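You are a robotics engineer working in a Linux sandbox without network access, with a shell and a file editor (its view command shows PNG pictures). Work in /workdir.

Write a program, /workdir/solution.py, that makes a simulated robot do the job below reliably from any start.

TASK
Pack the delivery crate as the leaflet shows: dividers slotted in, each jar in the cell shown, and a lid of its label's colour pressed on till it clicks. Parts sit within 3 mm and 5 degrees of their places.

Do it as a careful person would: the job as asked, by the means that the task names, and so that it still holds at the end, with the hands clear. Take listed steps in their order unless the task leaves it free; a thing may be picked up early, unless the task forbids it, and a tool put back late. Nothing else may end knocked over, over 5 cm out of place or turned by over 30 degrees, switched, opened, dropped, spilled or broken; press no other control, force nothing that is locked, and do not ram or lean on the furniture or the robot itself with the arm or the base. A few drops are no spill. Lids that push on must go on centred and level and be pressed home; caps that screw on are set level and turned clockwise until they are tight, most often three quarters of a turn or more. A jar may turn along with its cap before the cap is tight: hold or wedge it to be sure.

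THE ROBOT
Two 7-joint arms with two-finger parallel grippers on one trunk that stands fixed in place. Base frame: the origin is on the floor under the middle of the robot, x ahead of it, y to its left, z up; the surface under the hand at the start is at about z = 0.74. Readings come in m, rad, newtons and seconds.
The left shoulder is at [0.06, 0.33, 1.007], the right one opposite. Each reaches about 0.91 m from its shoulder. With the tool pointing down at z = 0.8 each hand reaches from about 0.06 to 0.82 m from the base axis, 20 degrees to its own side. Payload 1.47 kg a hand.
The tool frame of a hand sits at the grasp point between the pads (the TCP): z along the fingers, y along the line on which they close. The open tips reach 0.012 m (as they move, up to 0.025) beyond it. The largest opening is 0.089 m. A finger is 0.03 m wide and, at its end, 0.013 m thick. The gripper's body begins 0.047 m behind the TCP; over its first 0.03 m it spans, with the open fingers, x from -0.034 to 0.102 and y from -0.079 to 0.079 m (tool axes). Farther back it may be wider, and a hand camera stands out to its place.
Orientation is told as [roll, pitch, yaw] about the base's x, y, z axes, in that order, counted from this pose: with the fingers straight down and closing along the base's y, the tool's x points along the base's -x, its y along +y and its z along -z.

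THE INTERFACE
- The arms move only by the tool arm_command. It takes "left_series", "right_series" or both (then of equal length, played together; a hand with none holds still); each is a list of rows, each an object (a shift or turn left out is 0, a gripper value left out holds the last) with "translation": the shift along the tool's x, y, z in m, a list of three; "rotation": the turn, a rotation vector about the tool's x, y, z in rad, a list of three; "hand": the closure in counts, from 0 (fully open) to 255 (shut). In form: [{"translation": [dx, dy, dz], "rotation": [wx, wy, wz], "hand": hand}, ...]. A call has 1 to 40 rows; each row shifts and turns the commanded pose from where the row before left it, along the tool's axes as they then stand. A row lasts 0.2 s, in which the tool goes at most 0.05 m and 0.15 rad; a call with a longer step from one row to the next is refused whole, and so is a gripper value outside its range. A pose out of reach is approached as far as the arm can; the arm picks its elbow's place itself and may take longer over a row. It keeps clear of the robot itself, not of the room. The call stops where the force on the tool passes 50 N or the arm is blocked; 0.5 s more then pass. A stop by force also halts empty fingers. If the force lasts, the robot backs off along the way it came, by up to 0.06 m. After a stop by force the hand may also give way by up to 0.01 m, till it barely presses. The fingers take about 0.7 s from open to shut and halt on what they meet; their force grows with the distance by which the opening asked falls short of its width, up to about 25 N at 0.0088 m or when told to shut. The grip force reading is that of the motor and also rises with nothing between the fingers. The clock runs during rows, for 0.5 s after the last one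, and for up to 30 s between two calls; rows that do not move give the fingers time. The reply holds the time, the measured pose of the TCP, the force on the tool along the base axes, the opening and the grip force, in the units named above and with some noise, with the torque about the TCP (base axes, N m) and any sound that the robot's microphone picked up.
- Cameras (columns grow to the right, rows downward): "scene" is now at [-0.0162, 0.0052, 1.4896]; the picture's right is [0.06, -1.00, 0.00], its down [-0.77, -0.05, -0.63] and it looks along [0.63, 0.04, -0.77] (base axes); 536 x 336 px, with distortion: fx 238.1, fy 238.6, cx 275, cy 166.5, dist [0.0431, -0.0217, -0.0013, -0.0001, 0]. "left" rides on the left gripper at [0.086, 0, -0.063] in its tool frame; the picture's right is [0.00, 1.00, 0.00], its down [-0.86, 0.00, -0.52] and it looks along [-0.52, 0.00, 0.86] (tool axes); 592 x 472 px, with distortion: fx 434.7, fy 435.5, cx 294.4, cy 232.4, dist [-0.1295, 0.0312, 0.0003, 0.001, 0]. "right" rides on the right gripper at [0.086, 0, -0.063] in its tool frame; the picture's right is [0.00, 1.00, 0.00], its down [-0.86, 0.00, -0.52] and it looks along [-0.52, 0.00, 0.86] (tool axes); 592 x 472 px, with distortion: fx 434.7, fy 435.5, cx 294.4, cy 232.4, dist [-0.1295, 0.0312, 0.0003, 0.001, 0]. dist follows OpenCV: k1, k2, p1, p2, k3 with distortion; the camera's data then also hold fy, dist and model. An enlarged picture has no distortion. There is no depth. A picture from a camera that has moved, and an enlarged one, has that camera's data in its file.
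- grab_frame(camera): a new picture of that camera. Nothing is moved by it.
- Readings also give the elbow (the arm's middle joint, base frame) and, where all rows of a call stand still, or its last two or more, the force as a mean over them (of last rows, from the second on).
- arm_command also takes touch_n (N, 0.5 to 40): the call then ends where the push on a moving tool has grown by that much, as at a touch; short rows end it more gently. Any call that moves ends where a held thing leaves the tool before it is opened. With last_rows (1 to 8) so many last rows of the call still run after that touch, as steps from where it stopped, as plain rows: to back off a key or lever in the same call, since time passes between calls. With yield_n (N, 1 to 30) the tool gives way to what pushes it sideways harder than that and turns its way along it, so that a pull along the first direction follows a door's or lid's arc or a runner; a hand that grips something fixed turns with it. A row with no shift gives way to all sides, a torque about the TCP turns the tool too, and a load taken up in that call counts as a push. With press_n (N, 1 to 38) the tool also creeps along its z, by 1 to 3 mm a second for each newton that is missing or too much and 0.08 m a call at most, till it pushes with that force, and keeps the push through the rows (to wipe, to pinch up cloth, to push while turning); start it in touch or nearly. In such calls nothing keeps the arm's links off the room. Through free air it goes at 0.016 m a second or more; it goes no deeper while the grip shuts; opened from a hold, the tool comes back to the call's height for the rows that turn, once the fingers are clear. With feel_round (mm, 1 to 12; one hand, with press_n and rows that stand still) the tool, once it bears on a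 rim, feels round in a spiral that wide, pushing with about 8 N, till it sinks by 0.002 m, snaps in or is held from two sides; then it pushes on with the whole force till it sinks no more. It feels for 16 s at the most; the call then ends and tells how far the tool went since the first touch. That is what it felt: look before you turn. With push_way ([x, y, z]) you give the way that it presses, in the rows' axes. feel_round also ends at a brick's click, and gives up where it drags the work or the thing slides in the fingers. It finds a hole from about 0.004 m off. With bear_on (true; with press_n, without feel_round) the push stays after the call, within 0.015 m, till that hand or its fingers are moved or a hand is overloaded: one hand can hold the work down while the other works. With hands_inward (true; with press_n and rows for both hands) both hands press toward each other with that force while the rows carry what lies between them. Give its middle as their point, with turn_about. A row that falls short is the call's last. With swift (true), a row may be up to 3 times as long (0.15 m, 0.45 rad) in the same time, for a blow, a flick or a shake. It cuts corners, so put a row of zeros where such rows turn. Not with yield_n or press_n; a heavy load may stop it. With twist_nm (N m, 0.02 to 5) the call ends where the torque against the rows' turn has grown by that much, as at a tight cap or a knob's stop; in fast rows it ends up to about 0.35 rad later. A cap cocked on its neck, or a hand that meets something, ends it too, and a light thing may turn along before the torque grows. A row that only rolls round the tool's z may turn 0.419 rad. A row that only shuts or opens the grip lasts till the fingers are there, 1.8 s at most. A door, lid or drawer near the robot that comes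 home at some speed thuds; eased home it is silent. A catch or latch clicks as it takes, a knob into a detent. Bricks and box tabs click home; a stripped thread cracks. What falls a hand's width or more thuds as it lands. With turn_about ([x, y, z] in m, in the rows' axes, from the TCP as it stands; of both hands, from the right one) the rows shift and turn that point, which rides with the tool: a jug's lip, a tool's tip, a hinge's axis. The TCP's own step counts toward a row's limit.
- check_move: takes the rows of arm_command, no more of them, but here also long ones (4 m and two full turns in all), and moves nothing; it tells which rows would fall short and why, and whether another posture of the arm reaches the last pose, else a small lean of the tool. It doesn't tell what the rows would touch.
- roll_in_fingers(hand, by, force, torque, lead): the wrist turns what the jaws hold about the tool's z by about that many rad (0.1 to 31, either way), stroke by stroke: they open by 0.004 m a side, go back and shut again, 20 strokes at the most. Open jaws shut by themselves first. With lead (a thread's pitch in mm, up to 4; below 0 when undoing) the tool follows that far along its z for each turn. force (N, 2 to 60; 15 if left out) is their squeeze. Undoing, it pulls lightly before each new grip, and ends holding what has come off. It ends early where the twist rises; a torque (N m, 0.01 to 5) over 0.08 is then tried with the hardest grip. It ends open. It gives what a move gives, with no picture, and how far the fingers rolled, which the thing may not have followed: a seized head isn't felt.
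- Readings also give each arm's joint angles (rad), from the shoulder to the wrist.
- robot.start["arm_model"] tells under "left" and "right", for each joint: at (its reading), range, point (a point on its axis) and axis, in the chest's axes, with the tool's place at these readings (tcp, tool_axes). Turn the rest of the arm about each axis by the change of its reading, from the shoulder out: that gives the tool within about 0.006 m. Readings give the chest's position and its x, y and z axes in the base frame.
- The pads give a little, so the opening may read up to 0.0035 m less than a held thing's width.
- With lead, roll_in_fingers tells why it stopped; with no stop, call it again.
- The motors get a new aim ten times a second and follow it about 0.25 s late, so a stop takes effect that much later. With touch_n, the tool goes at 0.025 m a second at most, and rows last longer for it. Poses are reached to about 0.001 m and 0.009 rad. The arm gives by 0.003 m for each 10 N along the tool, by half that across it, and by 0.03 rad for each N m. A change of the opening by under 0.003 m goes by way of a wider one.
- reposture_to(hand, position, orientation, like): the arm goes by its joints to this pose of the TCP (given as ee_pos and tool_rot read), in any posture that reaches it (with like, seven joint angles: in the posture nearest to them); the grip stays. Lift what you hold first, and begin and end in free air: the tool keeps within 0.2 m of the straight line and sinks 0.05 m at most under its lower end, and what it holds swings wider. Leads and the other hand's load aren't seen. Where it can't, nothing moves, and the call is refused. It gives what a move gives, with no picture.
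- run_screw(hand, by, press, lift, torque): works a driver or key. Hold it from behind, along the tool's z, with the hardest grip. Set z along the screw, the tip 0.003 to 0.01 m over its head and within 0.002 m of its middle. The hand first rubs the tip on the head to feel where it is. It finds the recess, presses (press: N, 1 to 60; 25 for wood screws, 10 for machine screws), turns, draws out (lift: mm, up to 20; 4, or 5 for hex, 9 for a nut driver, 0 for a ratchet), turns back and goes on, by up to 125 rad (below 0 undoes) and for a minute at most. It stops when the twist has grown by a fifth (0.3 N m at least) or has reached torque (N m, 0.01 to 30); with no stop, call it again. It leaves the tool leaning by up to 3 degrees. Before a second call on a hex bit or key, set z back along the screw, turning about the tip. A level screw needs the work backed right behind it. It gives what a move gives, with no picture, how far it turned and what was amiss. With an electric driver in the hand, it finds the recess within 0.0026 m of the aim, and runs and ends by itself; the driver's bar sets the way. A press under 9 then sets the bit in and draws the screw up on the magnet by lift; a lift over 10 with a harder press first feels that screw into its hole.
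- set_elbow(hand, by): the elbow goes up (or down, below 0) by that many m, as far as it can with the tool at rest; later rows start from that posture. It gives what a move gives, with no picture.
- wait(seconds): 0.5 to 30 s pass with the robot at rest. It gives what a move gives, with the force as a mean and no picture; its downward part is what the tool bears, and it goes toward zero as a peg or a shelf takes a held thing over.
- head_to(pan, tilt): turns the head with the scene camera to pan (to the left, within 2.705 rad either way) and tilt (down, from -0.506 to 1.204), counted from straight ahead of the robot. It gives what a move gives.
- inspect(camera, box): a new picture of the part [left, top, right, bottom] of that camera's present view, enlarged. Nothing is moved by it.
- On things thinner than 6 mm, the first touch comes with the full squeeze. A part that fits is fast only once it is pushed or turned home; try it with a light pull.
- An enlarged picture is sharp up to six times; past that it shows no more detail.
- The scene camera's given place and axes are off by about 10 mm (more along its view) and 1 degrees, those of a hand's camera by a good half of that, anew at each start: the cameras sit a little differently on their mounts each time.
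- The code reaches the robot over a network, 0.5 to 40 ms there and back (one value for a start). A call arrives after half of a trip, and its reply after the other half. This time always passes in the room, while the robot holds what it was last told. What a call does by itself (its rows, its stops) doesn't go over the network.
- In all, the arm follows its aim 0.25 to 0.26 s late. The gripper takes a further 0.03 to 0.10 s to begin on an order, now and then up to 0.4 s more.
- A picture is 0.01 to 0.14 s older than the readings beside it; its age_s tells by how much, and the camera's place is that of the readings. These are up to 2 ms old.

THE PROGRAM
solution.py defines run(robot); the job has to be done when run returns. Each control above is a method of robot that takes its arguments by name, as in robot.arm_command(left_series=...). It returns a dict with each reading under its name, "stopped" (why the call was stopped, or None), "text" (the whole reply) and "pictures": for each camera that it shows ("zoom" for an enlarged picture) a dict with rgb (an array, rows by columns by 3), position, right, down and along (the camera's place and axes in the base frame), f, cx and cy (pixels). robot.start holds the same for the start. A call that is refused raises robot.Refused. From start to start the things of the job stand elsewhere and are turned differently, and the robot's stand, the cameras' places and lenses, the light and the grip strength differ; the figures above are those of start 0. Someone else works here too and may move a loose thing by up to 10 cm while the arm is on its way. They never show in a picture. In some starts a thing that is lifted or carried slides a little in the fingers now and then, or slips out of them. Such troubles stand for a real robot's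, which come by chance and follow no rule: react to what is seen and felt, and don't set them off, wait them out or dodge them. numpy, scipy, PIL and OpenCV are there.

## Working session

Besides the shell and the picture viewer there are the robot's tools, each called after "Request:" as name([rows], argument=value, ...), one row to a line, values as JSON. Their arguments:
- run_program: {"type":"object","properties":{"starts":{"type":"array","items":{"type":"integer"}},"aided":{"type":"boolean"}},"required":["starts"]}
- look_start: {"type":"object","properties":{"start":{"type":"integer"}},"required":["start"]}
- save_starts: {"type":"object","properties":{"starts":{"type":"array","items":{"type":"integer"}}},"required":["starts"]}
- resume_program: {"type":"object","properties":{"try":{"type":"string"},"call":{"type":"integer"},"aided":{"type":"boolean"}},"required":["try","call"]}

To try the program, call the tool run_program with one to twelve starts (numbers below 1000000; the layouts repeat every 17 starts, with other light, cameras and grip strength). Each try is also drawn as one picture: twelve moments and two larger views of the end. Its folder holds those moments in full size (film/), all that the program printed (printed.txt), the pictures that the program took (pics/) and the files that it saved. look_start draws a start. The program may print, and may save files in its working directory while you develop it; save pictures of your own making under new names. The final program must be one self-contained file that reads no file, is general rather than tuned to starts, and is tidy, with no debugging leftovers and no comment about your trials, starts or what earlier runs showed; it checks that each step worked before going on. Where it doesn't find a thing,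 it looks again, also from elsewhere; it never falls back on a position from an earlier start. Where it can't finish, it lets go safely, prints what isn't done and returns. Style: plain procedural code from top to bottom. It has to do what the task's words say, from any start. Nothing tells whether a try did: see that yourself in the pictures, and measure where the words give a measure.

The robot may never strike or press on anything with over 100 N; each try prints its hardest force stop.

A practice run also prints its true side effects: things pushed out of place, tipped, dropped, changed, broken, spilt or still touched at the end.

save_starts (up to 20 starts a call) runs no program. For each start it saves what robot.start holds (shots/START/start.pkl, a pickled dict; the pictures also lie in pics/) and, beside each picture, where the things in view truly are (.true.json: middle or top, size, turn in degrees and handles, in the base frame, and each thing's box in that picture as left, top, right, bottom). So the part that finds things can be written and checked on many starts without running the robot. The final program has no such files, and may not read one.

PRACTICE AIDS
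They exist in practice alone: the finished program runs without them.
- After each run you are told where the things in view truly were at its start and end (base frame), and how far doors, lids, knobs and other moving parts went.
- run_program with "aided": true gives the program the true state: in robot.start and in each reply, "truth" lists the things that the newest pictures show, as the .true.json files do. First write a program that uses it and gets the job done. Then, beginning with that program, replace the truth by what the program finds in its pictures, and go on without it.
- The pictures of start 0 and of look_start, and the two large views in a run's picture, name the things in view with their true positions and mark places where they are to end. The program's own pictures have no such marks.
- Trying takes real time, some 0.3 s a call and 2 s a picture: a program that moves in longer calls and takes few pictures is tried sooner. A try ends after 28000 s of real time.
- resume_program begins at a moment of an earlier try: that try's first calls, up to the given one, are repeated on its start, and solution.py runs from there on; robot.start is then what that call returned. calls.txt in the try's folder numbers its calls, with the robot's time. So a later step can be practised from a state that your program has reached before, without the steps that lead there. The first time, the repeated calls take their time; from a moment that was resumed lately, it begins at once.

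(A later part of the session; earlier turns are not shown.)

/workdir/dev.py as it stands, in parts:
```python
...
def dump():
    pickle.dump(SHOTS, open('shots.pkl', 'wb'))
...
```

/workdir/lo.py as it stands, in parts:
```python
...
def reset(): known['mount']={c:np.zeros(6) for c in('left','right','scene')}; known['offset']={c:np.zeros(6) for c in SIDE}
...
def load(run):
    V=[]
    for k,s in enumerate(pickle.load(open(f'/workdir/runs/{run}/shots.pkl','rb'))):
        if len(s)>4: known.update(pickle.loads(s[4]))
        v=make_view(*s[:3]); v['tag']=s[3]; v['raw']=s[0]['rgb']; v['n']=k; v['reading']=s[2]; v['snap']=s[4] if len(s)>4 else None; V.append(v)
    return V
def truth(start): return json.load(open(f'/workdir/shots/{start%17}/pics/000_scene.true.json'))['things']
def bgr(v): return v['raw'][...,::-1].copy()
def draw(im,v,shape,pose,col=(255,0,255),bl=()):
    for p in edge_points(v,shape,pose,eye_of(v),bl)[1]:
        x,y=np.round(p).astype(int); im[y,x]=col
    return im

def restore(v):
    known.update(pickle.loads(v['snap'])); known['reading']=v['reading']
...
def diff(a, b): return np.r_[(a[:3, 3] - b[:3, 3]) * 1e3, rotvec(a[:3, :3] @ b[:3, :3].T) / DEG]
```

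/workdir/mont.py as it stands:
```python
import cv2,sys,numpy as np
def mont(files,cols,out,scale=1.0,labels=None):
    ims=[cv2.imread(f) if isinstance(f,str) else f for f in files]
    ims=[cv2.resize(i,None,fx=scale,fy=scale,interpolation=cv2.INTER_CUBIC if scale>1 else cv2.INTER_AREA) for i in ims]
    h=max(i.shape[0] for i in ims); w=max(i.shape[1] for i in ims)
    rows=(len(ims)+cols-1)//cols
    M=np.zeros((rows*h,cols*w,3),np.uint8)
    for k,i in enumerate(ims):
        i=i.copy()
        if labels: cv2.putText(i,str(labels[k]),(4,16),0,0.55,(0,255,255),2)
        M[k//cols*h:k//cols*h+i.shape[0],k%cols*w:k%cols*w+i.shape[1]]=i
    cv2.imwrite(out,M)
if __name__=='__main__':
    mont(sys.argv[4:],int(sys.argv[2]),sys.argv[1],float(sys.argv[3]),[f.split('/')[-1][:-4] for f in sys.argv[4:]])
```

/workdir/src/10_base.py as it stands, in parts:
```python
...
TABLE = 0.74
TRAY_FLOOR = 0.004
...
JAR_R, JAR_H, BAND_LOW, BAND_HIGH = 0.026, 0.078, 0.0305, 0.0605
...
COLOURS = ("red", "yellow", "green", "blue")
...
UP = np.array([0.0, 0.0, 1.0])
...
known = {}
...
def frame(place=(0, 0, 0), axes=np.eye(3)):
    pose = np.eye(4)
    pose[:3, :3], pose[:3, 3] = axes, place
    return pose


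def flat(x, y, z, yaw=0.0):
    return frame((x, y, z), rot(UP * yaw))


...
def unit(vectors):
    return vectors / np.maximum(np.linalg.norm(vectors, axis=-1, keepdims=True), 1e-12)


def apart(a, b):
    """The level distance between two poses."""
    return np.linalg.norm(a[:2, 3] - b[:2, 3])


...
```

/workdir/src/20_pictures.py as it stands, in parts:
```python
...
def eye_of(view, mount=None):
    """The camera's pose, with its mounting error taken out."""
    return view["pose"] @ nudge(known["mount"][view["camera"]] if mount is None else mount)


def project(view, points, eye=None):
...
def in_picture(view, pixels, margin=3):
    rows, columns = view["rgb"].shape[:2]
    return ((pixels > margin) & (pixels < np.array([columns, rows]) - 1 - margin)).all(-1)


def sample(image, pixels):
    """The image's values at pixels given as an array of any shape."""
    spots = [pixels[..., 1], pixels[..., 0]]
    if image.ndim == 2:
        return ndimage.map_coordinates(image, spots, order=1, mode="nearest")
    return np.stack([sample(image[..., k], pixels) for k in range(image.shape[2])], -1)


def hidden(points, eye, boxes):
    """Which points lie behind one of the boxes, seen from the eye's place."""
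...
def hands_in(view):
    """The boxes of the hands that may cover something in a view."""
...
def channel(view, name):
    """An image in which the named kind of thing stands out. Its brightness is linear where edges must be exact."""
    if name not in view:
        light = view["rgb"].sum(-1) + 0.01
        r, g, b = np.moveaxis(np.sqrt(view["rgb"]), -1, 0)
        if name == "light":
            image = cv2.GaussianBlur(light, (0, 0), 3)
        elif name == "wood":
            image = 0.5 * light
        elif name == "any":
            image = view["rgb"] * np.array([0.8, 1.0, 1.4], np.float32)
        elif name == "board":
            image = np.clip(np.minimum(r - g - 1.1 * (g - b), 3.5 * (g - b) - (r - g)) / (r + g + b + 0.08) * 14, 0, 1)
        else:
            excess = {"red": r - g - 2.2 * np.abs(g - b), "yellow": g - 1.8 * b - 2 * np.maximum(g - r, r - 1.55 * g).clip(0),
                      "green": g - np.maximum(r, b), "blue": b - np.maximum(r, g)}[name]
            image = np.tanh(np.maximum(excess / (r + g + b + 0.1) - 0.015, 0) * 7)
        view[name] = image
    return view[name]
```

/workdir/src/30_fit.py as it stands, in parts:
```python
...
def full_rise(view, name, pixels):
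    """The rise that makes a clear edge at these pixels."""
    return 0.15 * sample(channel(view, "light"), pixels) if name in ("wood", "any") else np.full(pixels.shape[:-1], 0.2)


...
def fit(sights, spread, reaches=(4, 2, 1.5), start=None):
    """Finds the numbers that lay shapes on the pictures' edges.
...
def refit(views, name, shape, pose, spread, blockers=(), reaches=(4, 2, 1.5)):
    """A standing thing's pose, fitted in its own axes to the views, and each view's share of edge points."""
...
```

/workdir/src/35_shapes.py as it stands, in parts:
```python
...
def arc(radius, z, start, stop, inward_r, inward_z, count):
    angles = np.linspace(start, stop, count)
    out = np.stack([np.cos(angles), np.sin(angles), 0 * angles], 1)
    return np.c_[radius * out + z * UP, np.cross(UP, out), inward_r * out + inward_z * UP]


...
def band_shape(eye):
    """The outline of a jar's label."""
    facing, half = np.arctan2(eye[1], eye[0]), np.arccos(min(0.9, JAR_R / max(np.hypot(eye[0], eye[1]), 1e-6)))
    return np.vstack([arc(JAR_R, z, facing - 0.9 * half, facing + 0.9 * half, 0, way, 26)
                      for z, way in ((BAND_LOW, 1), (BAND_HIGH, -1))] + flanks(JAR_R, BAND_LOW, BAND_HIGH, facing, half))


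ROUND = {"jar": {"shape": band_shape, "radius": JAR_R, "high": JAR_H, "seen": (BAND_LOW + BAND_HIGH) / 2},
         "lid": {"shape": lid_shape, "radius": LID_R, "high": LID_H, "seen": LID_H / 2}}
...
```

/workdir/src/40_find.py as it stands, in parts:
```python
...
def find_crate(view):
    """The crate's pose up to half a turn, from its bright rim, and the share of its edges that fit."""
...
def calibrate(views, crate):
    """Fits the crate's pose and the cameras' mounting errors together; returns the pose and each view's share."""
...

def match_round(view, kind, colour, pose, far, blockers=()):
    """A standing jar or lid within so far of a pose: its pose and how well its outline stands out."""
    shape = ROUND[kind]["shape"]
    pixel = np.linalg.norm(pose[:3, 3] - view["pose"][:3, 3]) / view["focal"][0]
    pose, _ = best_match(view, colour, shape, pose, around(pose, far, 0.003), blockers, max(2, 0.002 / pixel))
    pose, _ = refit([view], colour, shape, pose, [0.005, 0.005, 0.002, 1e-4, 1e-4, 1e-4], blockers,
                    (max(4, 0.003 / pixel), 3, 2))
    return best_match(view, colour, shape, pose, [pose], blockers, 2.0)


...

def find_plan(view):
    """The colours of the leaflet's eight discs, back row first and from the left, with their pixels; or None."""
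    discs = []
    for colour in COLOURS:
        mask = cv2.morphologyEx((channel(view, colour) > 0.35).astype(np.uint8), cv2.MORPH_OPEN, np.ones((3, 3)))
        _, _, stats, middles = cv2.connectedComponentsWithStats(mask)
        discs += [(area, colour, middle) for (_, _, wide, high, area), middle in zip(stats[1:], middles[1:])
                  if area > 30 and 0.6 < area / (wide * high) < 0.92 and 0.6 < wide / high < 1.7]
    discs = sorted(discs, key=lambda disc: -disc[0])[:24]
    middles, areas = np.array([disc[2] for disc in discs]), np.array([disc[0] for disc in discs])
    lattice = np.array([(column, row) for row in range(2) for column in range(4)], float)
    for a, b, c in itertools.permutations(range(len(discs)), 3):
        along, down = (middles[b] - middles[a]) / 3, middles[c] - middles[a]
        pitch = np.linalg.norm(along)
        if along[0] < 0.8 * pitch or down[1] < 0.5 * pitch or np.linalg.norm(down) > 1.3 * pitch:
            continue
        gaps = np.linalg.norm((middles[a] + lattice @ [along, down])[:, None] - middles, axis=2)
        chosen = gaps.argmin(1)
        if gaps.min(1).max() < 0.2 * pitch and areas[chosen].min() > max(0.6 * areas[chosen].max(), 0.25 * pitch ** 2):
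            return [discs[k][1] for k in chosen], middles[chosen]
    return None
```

View /workdir/tmp/a.png

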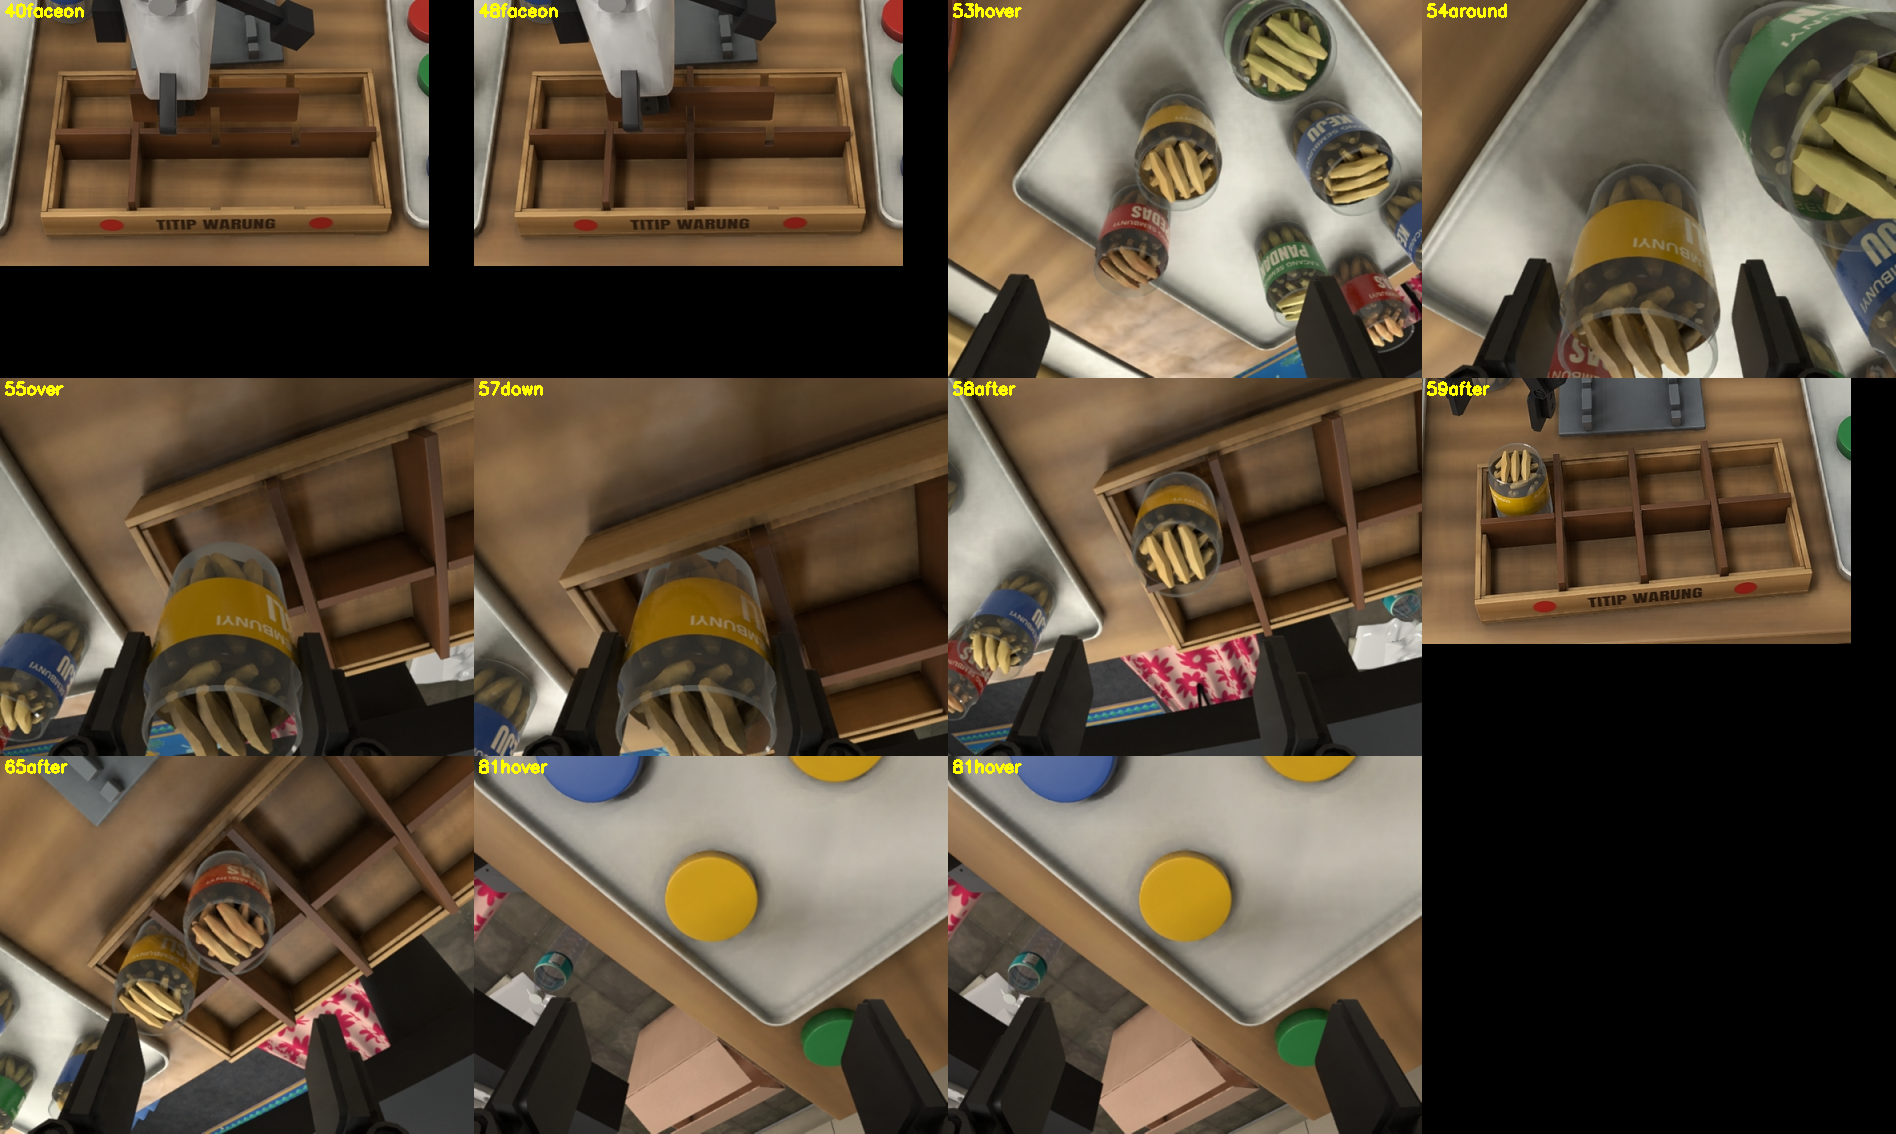

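```bash
cd /workdir && python3 - <<'E'
s=open('src/20_pictures.py').read()
a=s.index('            excess = {"red"'); b=s.index('        view[name] = image')
s=s[:a]+'''            image = {"red": r - g - 0.8 * np.abs(g - b), "yellow": np.minimum(g, r) - b - 0.5 * (r - g).clip(0),
                     "green": g - np.maximum(r, b), "blue": b - np.maximum(r, g)}[name].clip(0) / np.sqrt(np.median(light))
'''+s[b:]
open('src/20_pictures.py','w').write(s)
s=open('src/30_fit.py').read()
s=s.replace("np.full(pixels.shape[:-1], 0.2)","np.full(pixels.shape[:-1], 0.05)")
open('src/30_fit.py','w').write(s)
s=open('src/35_shapes.py').read()
a=s.index('    return np.vstack([arc(JAR_R, z'); b=s.index('ROUND = ')
s=s[:a]+'''    return np.vstack([arc(JAR_R, z, facing - 0.85 * half, facing + 0.85 * half, 0, way, 40) for z, way in ((BAND_LOW, 1), (BAND_HIGH, -1))])


'''+s[b:]
s=s.replace('''"""The outline of a jar's label."""''','''"""The upper and lower edge of a jar's label."""''')
open('src/35_shapes.py','w').write(s)
s=open('src/40_find.py').read()
a=s.index('def match_round('); b=s.index('def find_plan(')
s=s[:a]+'''def round_scores(view, kind, colours, places, blockers=()):
    """How well the outline of a standing jar or lid shows at each place, by colour; nan where the view can't tell."""
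    eye = eye_of(view)
    middles = places + UP * ROUND[kind]["seen"]
    way = eye[:3, 3] - middles
    seen = in_picture(view, project(view, middles), 12) & ~hidden(middles, eye[:3, 3], hands_in(view) + list(blockers))
    if kind == "jar":
        seen &= np.hypot(way[:, 0], way[:, 1]) > 0.25 * way[:, 2] + JAR_R
    edges = ROUND[kind]["shape"](np.array([0.15, 0, 0.2]))[::3]
    pairs = np.stack([edges[:, :3] + side * 0.0025 * edges[:, 6:9] for side in (1, -1)])
    facing = unit(way[seen] * (1, 1, 0))[:, None, None]
    pixels = project(view, places[seen, None, None] + pairs[..., :1] * facing + pairs[..., 1:2] * np.cross(UP, facing) + pairs[..., 2:] * UP)
    scores = np.full((len(colours), len(places)), np.nan)
    for row, colour in zip(scores, colours):
        inside, outside = np.moveaxis(sample(channel(view, colour), pixels), 1, 0)
        row[seen] = ((inside - outside) / (inside + outside + 0.04)).mean(1)
    return scores


def find_round(views, kind, colours, low, high, blockers=()):
    """The standing jars or lids that the views agree on between two corners, as (score, colour, pose), clearest first."""
    grid = np.stack(np.meshgrid(*[np.arange(a, b, 0.003) for a, b in zip(low, high)], [TABLE + TRAY_FLOOR / 2]), -1)[:, :, 0]
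    maps = np.array([round_scores(view, kind, colours, grid.reshape(-1, 3), blockers).reshape(-1, *grid.shape[:2]) for view in views])
    counts, maps = np.isfinite(maps).sum(0), np.nan_to_num(maps)
    maps = (maps + ndimage.maximum_filter(maps, (1, 1, 3, 3))).sum(0) / 2 / (counts + 0.1)
    found = []
    for colour, row, column in np.argwhere((maps == ndimage.maximum_filter(maps, (1, 9, 9))) & (maps > 0.15)):
        found.append((maps[colour, row, column], colours[colour], frame(grid[row, column])))
    kept = []
    for entry in sorted(found, key=lambda entry: -entry[0]):
        if all(apart(entry[2], other[2]) > 0.045 for other in kept):
            kept.append(entry)
    return kept


'''+s[b:]
s=s.replace("(channel(view, colour) > 0.35)","(channel(view, colour) > 0.12)")
open('src/40_find.py','w').write(s)
E
cat > t10.py <<'E'
from lo import *
ims=[]
for run in sys.argv[1:]:
    st=int(run.split('start')[1]); T=truth(st); reset(); V=load(run); tag=lambda t:[v for v in V if v['tag']==t]
    if run[:3]=='006':
        crate,q=find_crate(tag('zc')[0]); calibrate(tag('cal')+tag('zc'),crate)
    print(run,find_plan(tag('zf')[0])[0])
    for kind,tg,cam,lo_,hi in(('jar','zl','left',(0.35,-0.05),(1.0,0.7)),('lid','zr','right',(0.35,-0.7),(1.0,0.05))):
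        for views in (tag(tg),tag(tg)+[v for v in tag('side') if v['camera']==cam]):
            t=time.time(); F=find_round(views,kind,COLOURS,lo_,hi)
            tr=lambda c:[x['centre'][:2] for x in T if x['name'].startswith(c) and ('lid' in x['name'])==(kind=='lid')]
            print('  ',kind,len(views),' '.join('%s%.2f/%d'%(c[0],s,min([np.linalg.norm(p[:2,3]-x) for x in tr(c)]+[.99])*1e3) if kind=='jar' else '%s%.2f'%(c[0],s) for s,c,p in F[:11]),'t%.1f'%(time.time()-t))
E
python3 t10.py 009_start5 009_start8 009_start16 006_start0 006_start2 006_start13 006_start14
```

```text
009_start5 ['yellow', 'red', 'green', 'blue', 'green', 'yellow', 'blue', 'red']
   jar 1 g1.00/139 y0.75/425 y0.65/313 b0.53/2 y0.53/342 r0.45/435 g0.41/1 y0.41/326 b0.40/2 g0.39/2 r0.38/2 t3.1
   jar 3 g1.00/139 y0.75/425 y0.65/313 y0.53/342 r0.49/2 b0.47/2 r0.45/435 g0.43/2 y0.41/326 g0.39/2 y0.35/369 t2.6
   lid 1 g0.93 r0.80 b0.78 g0.78 b0.77 g0.70 r0.65 y0.65 y0.63 y0.63 y0.62 t2.3
   lid 3 g0.93 r0.84 g0.82 b0.82 b0.78 g0.77 y0.71 r0.65 y0.65 y0.63 y0.62 t3.8
009_start8 ['yellow', 'red', 'green', 'blue', 'green', 'yellow', 'blue', 'red']
   jar 1 g0.77/408 y0.65/246 y0.52/176 b0.49/1 r0.48/362 y0.42/137 g0.39/2 r0.38/3 b0.37/1 r0.33/321 y0.33/454 t2.2
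   jar 3 g0.77/408 y0.65/246 y0.52/176 b0.49/1 r0.48/362 r0.42/1 y0.42/137 y0.40/340 g0.34/3 r0.33/321 g0.32/2 t2.5
   lid 1 r1.73 y0.87 r0.81 r0.79 b0.79 b0.79 g0.77 g0.76 y0.73 y0.58 y0.53 t2.3
   lid 3 r1.73 b0.94 r0.93 b0.87 y0.87 r0.86 g0.81 g0.79 y0.73 y0.64 r0.58 t4.0
009_start16 ['yellow', 'red', 'green', 'blue', 'green', 'yellow', 'blue', 'red']
   jar 1 r1.39/343 r1.13/337 y0.83/369 r0.63/365 y0.48/153 b0.46/1 y0.45/391 g0.42/1 b0.41/3 r0.40/2 g0.39/1 t2.7
   jar 3 r1.71/346 y0.94/389 y0.83/369 r0.63/365 b0.61/324 r0.60/383 b0.55/409 y0.48/153 b0.41/3 r0.40/2 b0.36/1 t3.2
   lid 1 b1.65 y0.90 b0.88 y0.82 b0.79 g0.78 b0.75 y0.74 r0.70 y0.68 r0.68 t1.5
   lid 3 b2.23 b1.65 y1.31 g0.98 b0.93 y0.90 b0.88 b0.82 y0.82 g0.76 r0.74 t3.2
006_start0 ['yellow', 'red', 'green', 'blue', 'green', 'yellow', 'blue', 'red']
   jar 1 b1.04/267 y0.61/296 b0.53/6 b0.48/3 r0.44/285 r0.44/323 g0.40/1 g0.39/4 g0.37/256 y0.37/277 y0.37/285 t1.4
   jar 3 b1.04/267 y0.61/296 b0.53/6 b0.50/3 r0.44/3 r0.44/285 r0.44/323 g0.40/1 g0.39/4 g0.37/256 y0.37/277 t3.1
   lid 1 r1.12 b0.79 b0.77 g0.76 g0.75 y0.74 r0.65 y0.63 y0.60 y0.58 r0.52 t2.5
   lid 3 r1.12 r1.05 r0.91 b0.81 b0.81 g0.80 g0.78 y0.74 r0.66 r0.65 y0.65 t2.2
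006_start2 ['yellow', 'red', 'green', 'blue', 'green', 'yellow', 'blue', 'red']
   jar 1 r1.18/306 r0.84/317 b0.79/371 y0.73/372 y0.64/326 y0.61/314 y0.52/302 r0.51/310 g0.48/2 b0.46/2 y0.39/361 t2.0
   jar 3 r1.18/306 r0.84/317 b0.79/371 y0.73/372 y0.64/326 y0.61/314 y0.52/302 r0.51/310 g0.48/2 g0.45/3 y0.42/409 t2.3
   lid 1 b1.39 b0.86 r0.82 g0.77 b0.77 g0.77 b0.76 r0.76 y0.76 r0.72 r0.70 t1.9
   lid 3 b1.39 r1.36 r0.91 r0.91 b0.86 b0.84 r0.82 b0.82 r0.80 g0.79 g0.77 t2.6
006_start13 ['yellow', 'red', 'green', 'blue', 'green', 'yellow', 'blue', 'red']
   jar 1 y0.74/334 r0.61/511 y0.54/285 b0.50/3 r0.49/278 r0.48/305 y0.48/340 b0.45/1 g0.45/2 y0.44/299 g0.43/3 t2.2
   jar 3 y0.74/334 r0.61/511 y0.54/285 r0.49/278 r0.48/305 y0.48/340 r0.47/0 b0.44/1 y0.44/299 r0.43/1 g0.42/2 t2.4
   lid 1 b1.63 b1.63 b1.41 b1.07 r0.82 b0.77 g0.76 g0.75 b0.73 r0.69 y0.66 t1.6
   lid 3 b1.63 b1.63 b1.41 b1.07 y0.94 r0.85 b0.81 b0.76 g0.75 g0.72 r0.69 t2.5
006_start14 ['yellow', 'red', 'green', 'blue', 'green', 'yellow', 'blue', 'red']
   jar 1 y1.04/294 r1.04/486 y0.89/381 y0.56/207 r0.56/301 b0.53/3 y0.50/112 y0.49/412 b0.47/2 y0.40/205 b0.39/358 t2.1
   jar 3 y1.04/294 r1.04/486 y0.89/381 y0.56/207 r0.56/301 b0.52/3 y0.50/112 y0.49/412 g0.42/0 r0.41/1 b0.40/2 t2.5
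   lid 1 b1.67 b1.42 r1.16 g0.98 y0.81 b0.77 b0.77 r0.75 r0.73 g0.70 g0.69 t1.8
   lid 3 b1.67 b1.42 r1.16 g0.98 b0.93 r0.93 b0.82 y0.81 y0.77 g0.77 g0.76 t2.1
```

```bash
cd /workdir && python3 - <<'E'
s=open('src/40_find.py').read()
s=s.replace('''    counts, maps = np.isfinite(maps).sum(0), np.nan_to_num(maps)
    maps = (maps + ndimage.maximum_filter(maps, (1, 1, 3, 3))).sum(0) / 2 / (counts + 0.1)
''','''    seen, maps = np.isfinite(maps), np.nan_to_num(maps)
    maps = (seen * (maps + ndimage.maximum_filter(maps, (1, 1, 3, 3))) / 2).sum(0) / (seen.sum(0) + 0.1)
''')
open('src/40_find.py','w').write(s)
E
python3 t10.py 009_start5 009_start16 006_start2 006_start14
cat > t11.py <<'E'
from lo import *
V=load('009_start16'); T=truth(16); ims=[]
P={53:(0.638,0.349,'yellow'),60:(.412,.334,'red'),67:(.493,.362,'green'),74:(.446,.255,'blue')}
for n,(x,y,c) in P.items():
    for k in (0,1):
        v=V[n+k]; restore(v); p0=flat(x,y,0.744)
        p,q=refit([v],c,band_shape,p0,[0.004,0.004,0.002,1e-4,1e-4,1e-4],(),(8,4,2,1.5)); print(c,k,diff(p,p0)[:3],q)
        px=project(v,p0[:3,3]+UP*0.045).astype(int); R=60*(k+1); im=draw(bgr(v),v,band_shape,p)
        ch=cv2.cvtColor((channel(v,c)*600).clip(0,255).astype(np.uint8),cv2.COLOR_GRAY2BGR)
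        for i in (im,ch): ims.append(cv2.resize(i[max(0,px[1]-R):px[1]+R,px[0]-R:px[0]+R],(360,360),interpolation=cv2.INTER_NEAREST))
mont(ims,4,'tmp/a.png',0.8)
E
python3 t11.py
```

```text
009_start5 ['yellow', 'red', 'green', 'blue', 'green', 'yellow', 'blue', 'red']
   jar 1 b0.53/2 g0.41/1 b0.40/2 g0.39/2 r0.38/2 r0.33/3 y0.30/1 r0.30/270 r0.26/193 y0.25/3 b0.23/305 t2.9
   jar 3 r0.49/2 b0.47/2 g0.43/2 g0.39/2 r0.35/0 b0.35/2 y0.33/1 y0.30/3 r0.30/270 b0.23/305 y0.21/291 t4.1
   lid 1 r0.80 b0.78 g0.78 b0.77 g0.70 r0.65 y0.65 y0.63 b0.47 b0.43 b0.39 t2.5
   lid 3 r0.84 g0.82 b0.82 b0.78 g0.77 y0.71 r0.65 y0.65 b0.48 b0.41 b0.39 t3.4
009_start16 ['yellow', 'red', 'green', 'blue', 'green', 'yellow', 'blue', 'red']
   jar 1 b0.46/1 g0.42/1 b0.41/3 r0.40/2 g0.39/1 r0.36/1 y0.33/3 y0.32/2 r0.25/343 r0.25/205 b0.21/341 t2.0
   jar 3 b0.41/3 r0.40/2 b0.36/1 g0.34/2 r0.33/1 y0.32/2 g0.31/1 y0.26/0 r0.25/343 b0.21/341 y0.19/299 t2.2
   lid 1 b0.79 g0.78 b0.75 r0.68 y0.68 g0.67 r0.66 y0.66 b0.47 b0.43 b0.31 t1.8
   lid 3 g0.82 b0.82 g0.76 r0.74 y0.69 b0.68 y0.68 r0.66 b0.46 b0.43 b0.41 t2.2
006_start2 ['yellow', 'red', 'green', 'blue', 'green', 'yellow', 'blue', 'red']
   jar 1 g0.48/2 b0.46/2 g0.37/3 b0.36/1 r0.35/2 r0.33/2 y0.31/4 y0.28/2 r0.24/167 r0.21/303 b0.20/354 t1.6
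   jar 3 g0.48/2 g0.45/3 r0.39/2 b0.33/2 b0.30/2 y0.30/1 r0.29/1 y0.25/0 r0.24/167 r0.21/303 b0.20/354 t1.8
   lid 1 g0.77 b0.77 g0.77 b0.76 r0.72 r0.70 y0.66 y0.56 b0.46 b0.45 b0.28 t1.0
   lid 3 b0.84 b0.82 r0.80 g0.79 r0.79 g0.77 y0.67 y0.57 b0.47 b0.45 r0.34 t2.0
006_start14 ['yellow', 'red', 'green', 'blue', 'green', 'yellow', 'blue', 'red']
   jar 1 b0.53/3 b0.47/2 g0.39/0 g0.36/2 r0.34/3 y0.32/2 r0.29/3 r0.25/355 y0.23/3 r0.21/356 b0.20/316 t1.1
   jar 3 b0.52/3 g0.42/0 r0.41/1 b0.40/2 r0.37/0 g0.36/2 y0.32/2 r0.25/355 y0.21/3 r0.21/356 b0.20/316 t1.7
   lid 1 b0.77 b0.77 r0.75 g0.70 g0.69 y0.67 r0.63 y0.51 b0.47 b0.44 b0.32 t0.9
   lid 3 b0.82 b0.80 y0.77 g0.77 g0.76 r0.67 r0.63 y0.51 b0.47 b0.44 b0.32 t2.1
yellow 0 [ 0.19 -1.68  0.82] [np.float64(1.0)]
yellow 1 [ 0.37 -1.71  0.99] [np.float64(0.9875)]
red 0 [ 0.81 -1.14  0.64] [np.float64(0.9375)]
red 1 [ 0.84 -1.59  0.9 ] [np.float64(0.975)]
green 0 [ 0.56 -1.28  0.8 ] [np.float64(0.9)]
green 1 [ 0.51 -1.66  0.81] [np.float64(0.9875)]
blue 0 [ 0.04 -0.07 -0.83] [np.float64(0.6375)]
blue 1 [-0.05 -0.28 -0.37] [np.float64(0.825)]
```

View /workdir/tmp/a.png

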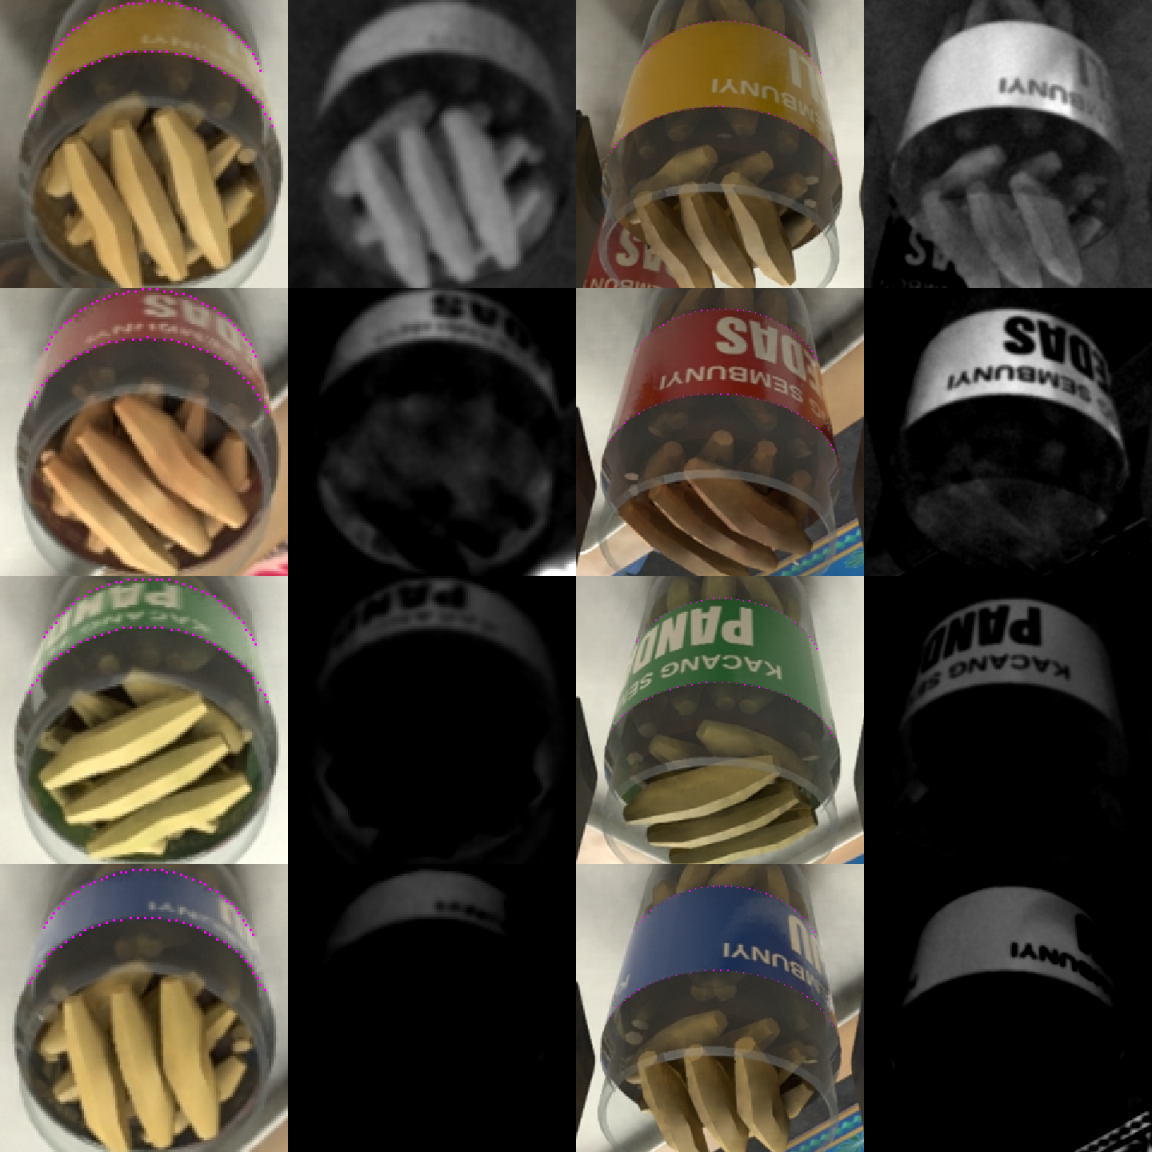

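```bash
cd /workdir && python3 - <<'E'
s=open('src/20_pictures.py').read()
a=s.index('            image = {"red"'); b=s.index('        view[name] = image')
s=s[:a]+'''            image = {"red": r - g - 0.8 * np.abs(g - b), "yellow": np.minimum(g, r) - b - 0.5 * (r - g).clip(0),
                     "green": g - np.maximum(r, b), "blue": b - np.maximum(r, g)}[name] / np.sqrt(np.median(light))
'''+s[b:]
open('src/20_pictures.py','w').write(s)
s=open('src/40_find.py').read()
s=s.replace('''        row[seen] = ((inside - outside) / (inside + outside + 0.04)).mean(1)
''','''        clear = np.tanh(np.minimum(inside - outside, 3 * inside) / (0.06 + 0.5 * inside.clip(0)))
        row[seen] = np.sort(clear, 1)[:, :int(0.7 * len(edges))].mean(1)
''')
open('src/40_find.py','w').write(s)
E
python3 t10.py 009_start5 009_start16 006_start2 006_start14 | grep -v "lid 1"
cat > t12.py <<'E'
from lo import *
V=load('009_start16'); T=truth(16)
P={53:(0.638,0.349,'yellow'),60:(.412,.334,'red'),67:(.493,.362,'green'),74:(.446,.255,'blue')}
for n,(x,y,c) in P.items():
    restore(V[n]); p0=flat(x,y,0.744); S=[]
    for v in [V[n],V[n+1]]+[v for v in V if v['tag']=='side' and v['camera']=='left']:
        if round_scores(v,'jar',[c],p0[None,:3,3])[0,0]>0.3:
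            e=eye_of(v)
            for w,z in((0,BAND_LOW),(1,BAND_HIGH)):
                S.append((v,c,lambda eye,w=w:band_shape(eye)[40*w:40*w+40],lambda x,e=e,w=w:(frame(p0[:3,3]+(x[0],x[1],x[3+w]),np.diag([1+x[2],1+x[2],1])),e),()))
    x,q=fit(S,[.003,.003,.05,.003,.003],(4,2,1.5)); print(c,x[:2]*1e3,'R',26*(1+x[2]),x[3:]*1e3+(30.5,60.5),np.array(q))
E
python3 t12.py
```

```text
009_start5 ['yellow', 'red', 'green', 'blue', 'green', 'yellow', 'blue', 'red']
   jar 1 b0.62/2 r0.56/2 y0.47/1 r0.44/3 g0.44/1 y0.38/3 g0.30/2 r0.27/267 y0.18/189 r0.16/205 y0.15/289 t2.7
   jar 3 r0.62/2 y0.51/1 b0.46/2 g0.44/2 y0.43/3 r0.40/0 g0.30/2 r0.27/267 y0.18/189 y0.15/289 t4.4
   lid 3 g0.91 b0.90 r0.88 b0.85 y0.84 g0.81 y0.79 r0.78 b0.29 b0.27 b0.25 t3.3
009_start16 ['yellow', 'red', 'green', 'blue', 'green', 'yellow', 'blue', 'red']
   jar 1 b0.56/1 r0.56/2 r0.50/1 y0.49/3 y0.49/2 g0.48/1 g0.46/1 b0.41/3 r0.23/344 r0.15/181 t1.8
   jar 3 y0.49/2 r0.47/2 r0.42/1 y0.42/0 b0.41/3 g0.35/1 g0.33/1 r0.23/344 b0.18/1 t2.9
   lid 3 g0.91 b0.87 r0.84 y0.84 y0.82 g0.80 r0.78 b0.69 b0.34 b0.25 r0.20 t2.5
006_start2 ['yellow', 'red', 'green', 'blue', 'green', 'yellow', 'blue', 'red']
   jar 1 r0.55/2 r0.49/2 y0.48/1 g0.46/2 y0.46/2 g0.32/3 b0.29/2 b0.26/1 r0.18/149 y0.16/157 t1.0
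   jar 3 r0.51/2 g0.46/2 y0.41/1 y0.36/0 r0.34/1 g0.29/3 r0.18/149 t1.7
   lid 3 b0.89 b0.88 g0.87 r0.86 r0.85 g0.84 y0.81 y0.79 b0.40 r0.20 r0.18 t1.9
006_start14 ['yellow', 'red', 'green', 'blue', 'green', 'yellow', 'blue', 'red']
   jar 1 b0.59/3 y0.48/2 b0.47/2 r0.46/3 r0.42/3 g0.41/2 y0.38/3 g0.32/0 y0.18/186 r0.16/336 r0.15/357 t1.0
   jar 3 b0.55/3 r0.50/1 y0.48/2 r0.46/0 g0.41/2 y0.31/0 g0.30/0 b0.29/2 y0.17/186 r0.16/336 r0.15/357 t1.9
   lid 3 b0.86 y0.84 b0.84 g0.82 g0.81 r0.77 r0.73 y0.69 b0.40 b0.23 r0.20 t1.9
yellow [ 0.08 -1.17] R 25.890473065618842 [30.32 60.74] [0.95 1.   1.   0.93 1.   1.  ]Traceback (most recent call last):
  File "/workdir/t12.py", line 11, in <module>
    x,q=fit(S,[.003,.003,.05,.003,.003],(4,2,1.5)); print(c,x[:2]*1e3,'R',26*(1+x[2]),x[3:]*1e3+(30.5,60.5),np.array(q))
        ~~~^^^^^^^^^^^^^^^^^^^^^^^^^^^^^^^^^^^^^^^
  File "/workdir/src/30_fit.py", line 77, in fit
    strength = np.concatenate([entry[3] for entry in found])
ValueError: need at least one array to concatenate
```

```bash
cd /workdir && cat > t13.py <<'E'
from lo import *
import lo
D=[]
for run in '009_start5 009_start8 009_start16 006_start0 006_start2 006_start13 006_start14'.split():
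    st=int(run.split('start')[1]); T=truth(st); reset(); V=load(run); tag=lambda t:[v for v in V if v['tag']==t]
    if run[:3]=='006':
        crate,q=find_crate(tag('zc')[0]); calibrate(tag('cal')+tag('zc'),crate)
    D.append((run,T,{k:np.array(x) for k,x in known['mount'].items()},[{k:v[k] for k in v if k not in COLOURS+('snap','wood','light','any','reading')} for v in tag('zl')+[v for v in tag('side') if v['camera']=='left']]))
pickle.dump(D,open('tmp/jarviews.pkl','wb'))
E
python3 t13.py; cat > t14.py <<'E'
from lo import *
D=pickle.load(open('tmp/jarviews.pkl','rb'))
def samples(view,places,d):
    eye=eye_of(view); mid=places+UP*0.045; way=eye[:3,3]-mid
    seen=in_picture(view,project(view,mid),12)&~hidden(mid,eye[:3,3],hands_in(view))&(np.hypot(way[:,0],way[:,1])>0.3*way[:,2]+JAR_R)
    edges=band_shape(np.array([0.15,0,0.2]))[1::4]
    pairs=np.stack([edges[:,:3]+s*d*edges[:,6:9] for s in(1,-1)]); f=unit(way[seen]*(1,1,0))[:,None,None]
    px=project(view,places[seen,None,None]+pairs[...,:1]*f+pairs[...,1:2]*np.cross(UP,f)+pairs[...,2:]*UP)
    return seen,sample(np.sqrt(view['rgb'])/np.sqrt(np.median(view['rgb'].sum(-1))+0.01),px)
def opp(c):
    r,g,b=np.moveaxis(c,-1,0)
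    return np.array([r-g-0.8*np.abs(g-b),np.minimum(g,r)-b-0.5*(r-g).clip(0),g-np.maximum(r,b),b-np.maximum(r,g)])
def variants(S):
    i,o=opp(S[:,0]),opp(S[:,1]); pr=lambda c:np.moveaxis(c,-1,0)[[0,0,1,2]]
    lum=(pr(S[:,0])-pr(S[:,1]))
    dark=np.clip((0.6-S[:,1].max(-1))/0.2,0,1)
    yield 'mean',np.tanh((i-o)/0.08).mean(-1)
    yield 'mean*lum',np.minimum(np.tanh((i-o)/0.06).mean(-1),np.tanh(lum/0.08).mean(-1))
    yield 'sum',np.tanh((i-o+0.3*lum)/0.1).mean(-1)
    yield 'min',np.tanh(np.minimum(i-o+0.15*lum,lum+0.03)/0.06).mean(-1)
    yield 'mindark',(np.tanh(np.minimum(i-o+0.15*lum,lum+0.03)/0.06)*dark).mean(-1)
    x=np.tanh(np.minimum(i-o+0.15*lum,lum+0.03)/0.06)*dark
    yield 'mindark2',np.minimum(x[...,:10].mean(-1),x[...,10:].mean(-1))
grid=np.stack(np.meshgrid(np.arange(0.35,1,0.003),np.arange(-.05,.7,0.003),[0.742]),-1)[:,:,0]; P=grid.reshape(-1,3)
R={}
for d in (0.004,):
  for run,T,m,views in D:
    known['mount']=m; M={}
    for v in views:
        seen,S=samples(v,P,d)
        for n,sc in variants(S):
            a=np.full((4,len(P)),np.nan); a[:,seen]=sc; M.setdefault(n,[]).append(a.reshape(4,*grid.shape[:2]))
    J=[(COLOURS.index(t['name'].split()[0]),np.array(t['centre'][:2])) for t in T if 'label' in t['name']]
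    far=np.all([np.linalg.norm(grid[...,:2]-p,axis=-1)>0.045 for c,p in J],0)&~((grid[...,0]>0.86)&(grid[...,1]<0.2))&~((np.abs(grid[...,0]-T[0]['centre'][0])<0.11)&(np.abs(grid[...,1]-T[0]['centre'][1])<0.16))
    for n,maps in M.items():
      for k in (1,3):
        mp=np.array(maps[:k]); seen=np.isfinite(mp); mp=np.nan_to_num(mp); mp=(seen*(mp+ndimage.maximum_filter(mp,(1,1,3,3)))/2).sum(0)/(seen.sum(0)+0.1)
        tr=[mp[c][np.linalg.norm(grid[...,:2]-p,axis=-1)<0.006].max() for c,p in J]
        wrong=[np.delete(mp,c,0)[:,np.linalg.norm(grid[...,:2]-p,axis=-1)<0.045].max() for c,p in J]
        R.setdefault((d,n,k),[]).append((min(tr),mp[:,far].max(),min(np.array(tr)-wrong)))
for k,x in R.items(): x=np.array(x); print(k,'true',x[:,0],'false',x[:,1],'colour margin',x[:,2].min().round(2))
E
python3 t14.py
```

```text
(0.004, 'mean', 1) true [0.7  0.6  0.74 0.74 0.7  0.81 0.68] false [0.68 0.62 0.78 0.65 0.72 0.74 0.78] colour margin -0.02
(0.004, 'mean', 3) true [0.67 0.6  0.6  0.74 0.7  0.66 0.68] false [0.68 0.59 0.78 0.65 0.72 0.74 0.78] colour margin -0.02
(0.004, 'mean*lum', 1) true [0.56 0.59 0.55 0.58 0.49 0.45 0.55] false [0.56 0.52 0.64 0.62 0.63 0.65 0.64] colour margin 0.07
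(0.004, 'mean*lum', 3) true [0.56 0.59 0.57 0.58 0.64 0.52 0.55] false [0.53 0.52 0.64 0.62 0.63 0.65 0.64] colour margin 0.19
(0.004, 'sum', 1) true [0.75 0.67 0.78 0.76 0.72 0.84 0.71] false [0.67 0.65 0.78 0.71 0.77 0.72 0.79] colour margin 0.07
(0.004, 'sum', 3) true [0.73 0.67 0.71 0.76 0.76 0.71 0.71] false [0.63 0.6  0.78 0.71 0.77 0.72 0.79] colour margin 0.07
(0.004, 'min', 1) true [0.68 0.68 0.63 0.65 0.65 0.54 0.68] false [0.69 0.68 0.68 0.7  0.69 0.74 0.69] colour margin 0.11
(0.004, 'min', 3) true [0.68 0.68 0.68 0.65 0.72 0.59 0.69] false [0.58 0.64 0.68 0.7  0.69 0.74 0.69] colour margin 0.16
(0.004, 'mindark', 1) true [0.62 0.52 0.5  0.43 0.45 0.23 0.52] false [0.58 0.53 0.54 0.57 0.6  0.57 0.6 ] colour margin 0.02
(0.004, 'mindark', 3) true [0.63 0.57 0.57 0.47 0.47 0.22 0.55] false [0.5  0.46 0.48 0.57 0.6  0.57 0.6 ] colour margin 0.11
(0.004, 'mindark2', 1) true [0.54 0.48 0.45 0.34 0.38 0.18 0.49] false [0.46 0.49 0.48 0.51 0.51 0.53 0.53] colour margin 0.04
(0.004, 'mindark2', 3) true [0.56 0.49 0.5  0.37 0.37 0.11 0.51] false [0.46 0.41 0.37 0.51 0.51 0.53 0.53] colour margin 0.03
```

```bash
cd /workdir && python3 - <<'E'
s=open('t14.py').read()
a=s.index("    yield 'mean',"); b=s.index("grid=")
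s=s[:a]+'''    low=lambda x,f:np.sort(x,-1)[...,:int(f*x.shape[-1])].mean(-1)
    for off in (0.0,0.1):
      for L in (0,0.15):
        x=np.tanh(np.minimum(i-o+L*lum,3*i+off)/(0.06+0.5*i.clip(0)))
        for f in (0.7,): yield 'p%.1f/%.2f/%.2f'%(f,off,L),low(x,f)
    x=np.tanh(np.minimum(np.minimum(i-o+0.15*lum,3*i+0.1),2*lum+0.08)/(0.06+0.5*i.clip(0))); yield 'pl',low(x,0.7)
'''+s[b:]
s=s.replace("for k in (1,3):","for k in (3,'max'):").replace("mp=np.array(maps[:k]); seen=np.isfinite(mp); mp=np.nan_to_num(mp); mp=(seen*(mp+ndimage.maximum_filter(mp,(1,1,3,3)))/2).sum(0)/(seen.sum(0)+0.1)","mp=np.array(maps); seen=np.isfinite(mp); mp=np.nan_to_num(mp); mp=(seen*(mp+ndimage.maximum_filter(mp,(1,1,3,3)))/2); mp=mp.sum(0)/(seen.sum(0)+0.1) if k==3 else mp.max(0)").replace("(0.004,)","(0.003,0.004)")
open('t14.py','w').write(s)
E
python3 t14.py
```

```text
(0.003, 'p0.7/0.00/0.00', 3) true [ 0.11  0.16  0.25  0.41 -0.07  0.18  0.37] false [0.32 0.31 0.32 0.24 0.22 0.35 0.22] colour margin -0.18
(0.003, 'p0.7/0.00/0.00', 'max') true [0.26 0.35 0.57 0.48 0.46 0.48 0.49] false [0.35 0.34 0.35 0.26 0.24 0.39 0.25] colour margin 0.17
(0.003, 'p0.7/0.00/0.15', 3) true [ 0.14  0.2   0.32  0.47 -0.05  0.22  0.48] false [0.29 0.27 0.23 0.31 0.31 0.34 0.3 ] colour margin -0.14
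(0.003, 'p0.7/0.00/0.15', 'max') true [0.3  0.39 0.64 0.53 0.48 0.5  0.59] false [0.32 0.3  0.27 0.34 0.34 0.38 0.33] colour margin 0.23
(0.003, 'p0.7/0.10/0.00', 3) true [0.3  0.39 0.39 0.41 0.19 0.35 0.37] false [0.32 0.33 0.34 0.31 0.32 0.35 0.27] colour margin 0.08
(0.003, 'p0.7/0.10/0.00', 'max') true [0.36 0.43 0.58 0.53 0.57 0.6  0.49] false [0.35 0.36 0.37 0.34 0.35 0.39 0.3 ] colour margin 0.26
(0.003, 'p0.7/0.10/0.15', 3) true [0.35 0.48 0.5  0.49 0.26 0.41 0.48] false [0.3  0.3  0.28 0.36 0.36 0.4  0.35] colour margin 0.17
(0.003, 'p0.7/0.10/0.15', 'max') true [0.47 0.52 0.65 0.62 0.68 0.71 0.59] false [0.44 0.38 0.39 0.4  0.4  0.44 0.38] colour margin 0.39
(0.003, 'pl', 3) true [0.35 0.46 0.43 0.4  0.26 0.35 0.47] false [0.24 0.29 0.28 0.36 0.36 0.4  0.35] colour margin 0.28
(0.003, 'pl', 'max') true [0.46 0.5  0.53 0.44 0.57 0.46 0.52] false [0.44 0.38 0.39 0.4  0.4  0.44 0.38] colour margin 0.3
(0.004, 'p0.7/0.00/0.00', 3) true [0.21 0.28 0.32 0.49 0.03 0.33 0.44] false [0.38 0.37 0.4  0.31 0.31 0.42 0.28] colour margin -0.14
(0.004, 'p0.7/0.00/0.00', 'max') true [0.32 0.43 0.65 0.56 0.47 0.58 0.56] false [0.42 0.41 0.44 0.34 0.34 0.46 0.31] colour margin 0.18
(0.004, 'p0.7/0.00/0.15', 3) true [0.25 0.33 0.38 0.53 0.06 0.34 0.55] false [0.35 0.33 0.29 0.39 0.4  0.4  0.37] colour margin -0.06
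(0.004, 'p0.7/0.00/0.15', 'max') true [0.35 0.48 0.71 0.61 0.49 0.59 0.68] false [0.4  0.37 0.36 0.43 0.44 0.44 0.41] colour margin 0.23
(0.004, 'p0.7/0.10/0.00', 3) true [0.38 0.46 0.45 0.49 0.35 0.44 0.47] false [0.39 0.4  0.4  0.41 0.4  0.42 0.36] colour margin 0.17
(0.004, 'p0.7/0.10/0.00', 'max') true [0.46 0.5  0.66 0.61 0.63 0.67 0.56] false [0.43 0.44 0.44 0.45 0.44 0.46 0.39] colour margin 0.29
(0.004, 'p0.7/0.10/0.15', 3) true [0.44 0.55 0.58 0.59 0.4  0.46 0.59] false [0.36 0.36 0.36 0.43 0.44 0.47 0.44] colour margin 0.27
(0.004, 'p0.7/0.10/0.15', 'max') true [0.57 0.61 0.74 0.7  0.76 0.78 0.68] false [0.57 0.46 0.46 0.47 0.48 0.52 0.49] colour margin 0.43
(0.004, 'pl', 3) true [0.43 0.53 0.5  0.48 0.4  0.41 0.54] false [0.31 0.36 0.36 0.43 0.41 0.47 0.41] colour margin 0.33
(0.004, 'pl', 'max') true [0.55 0.59 0.62 0.53 0.66 0.55 0.6 ] false [0.57 0.46 0.43 0.47 0.46 0.52 0.45] colour margin 0.34
```

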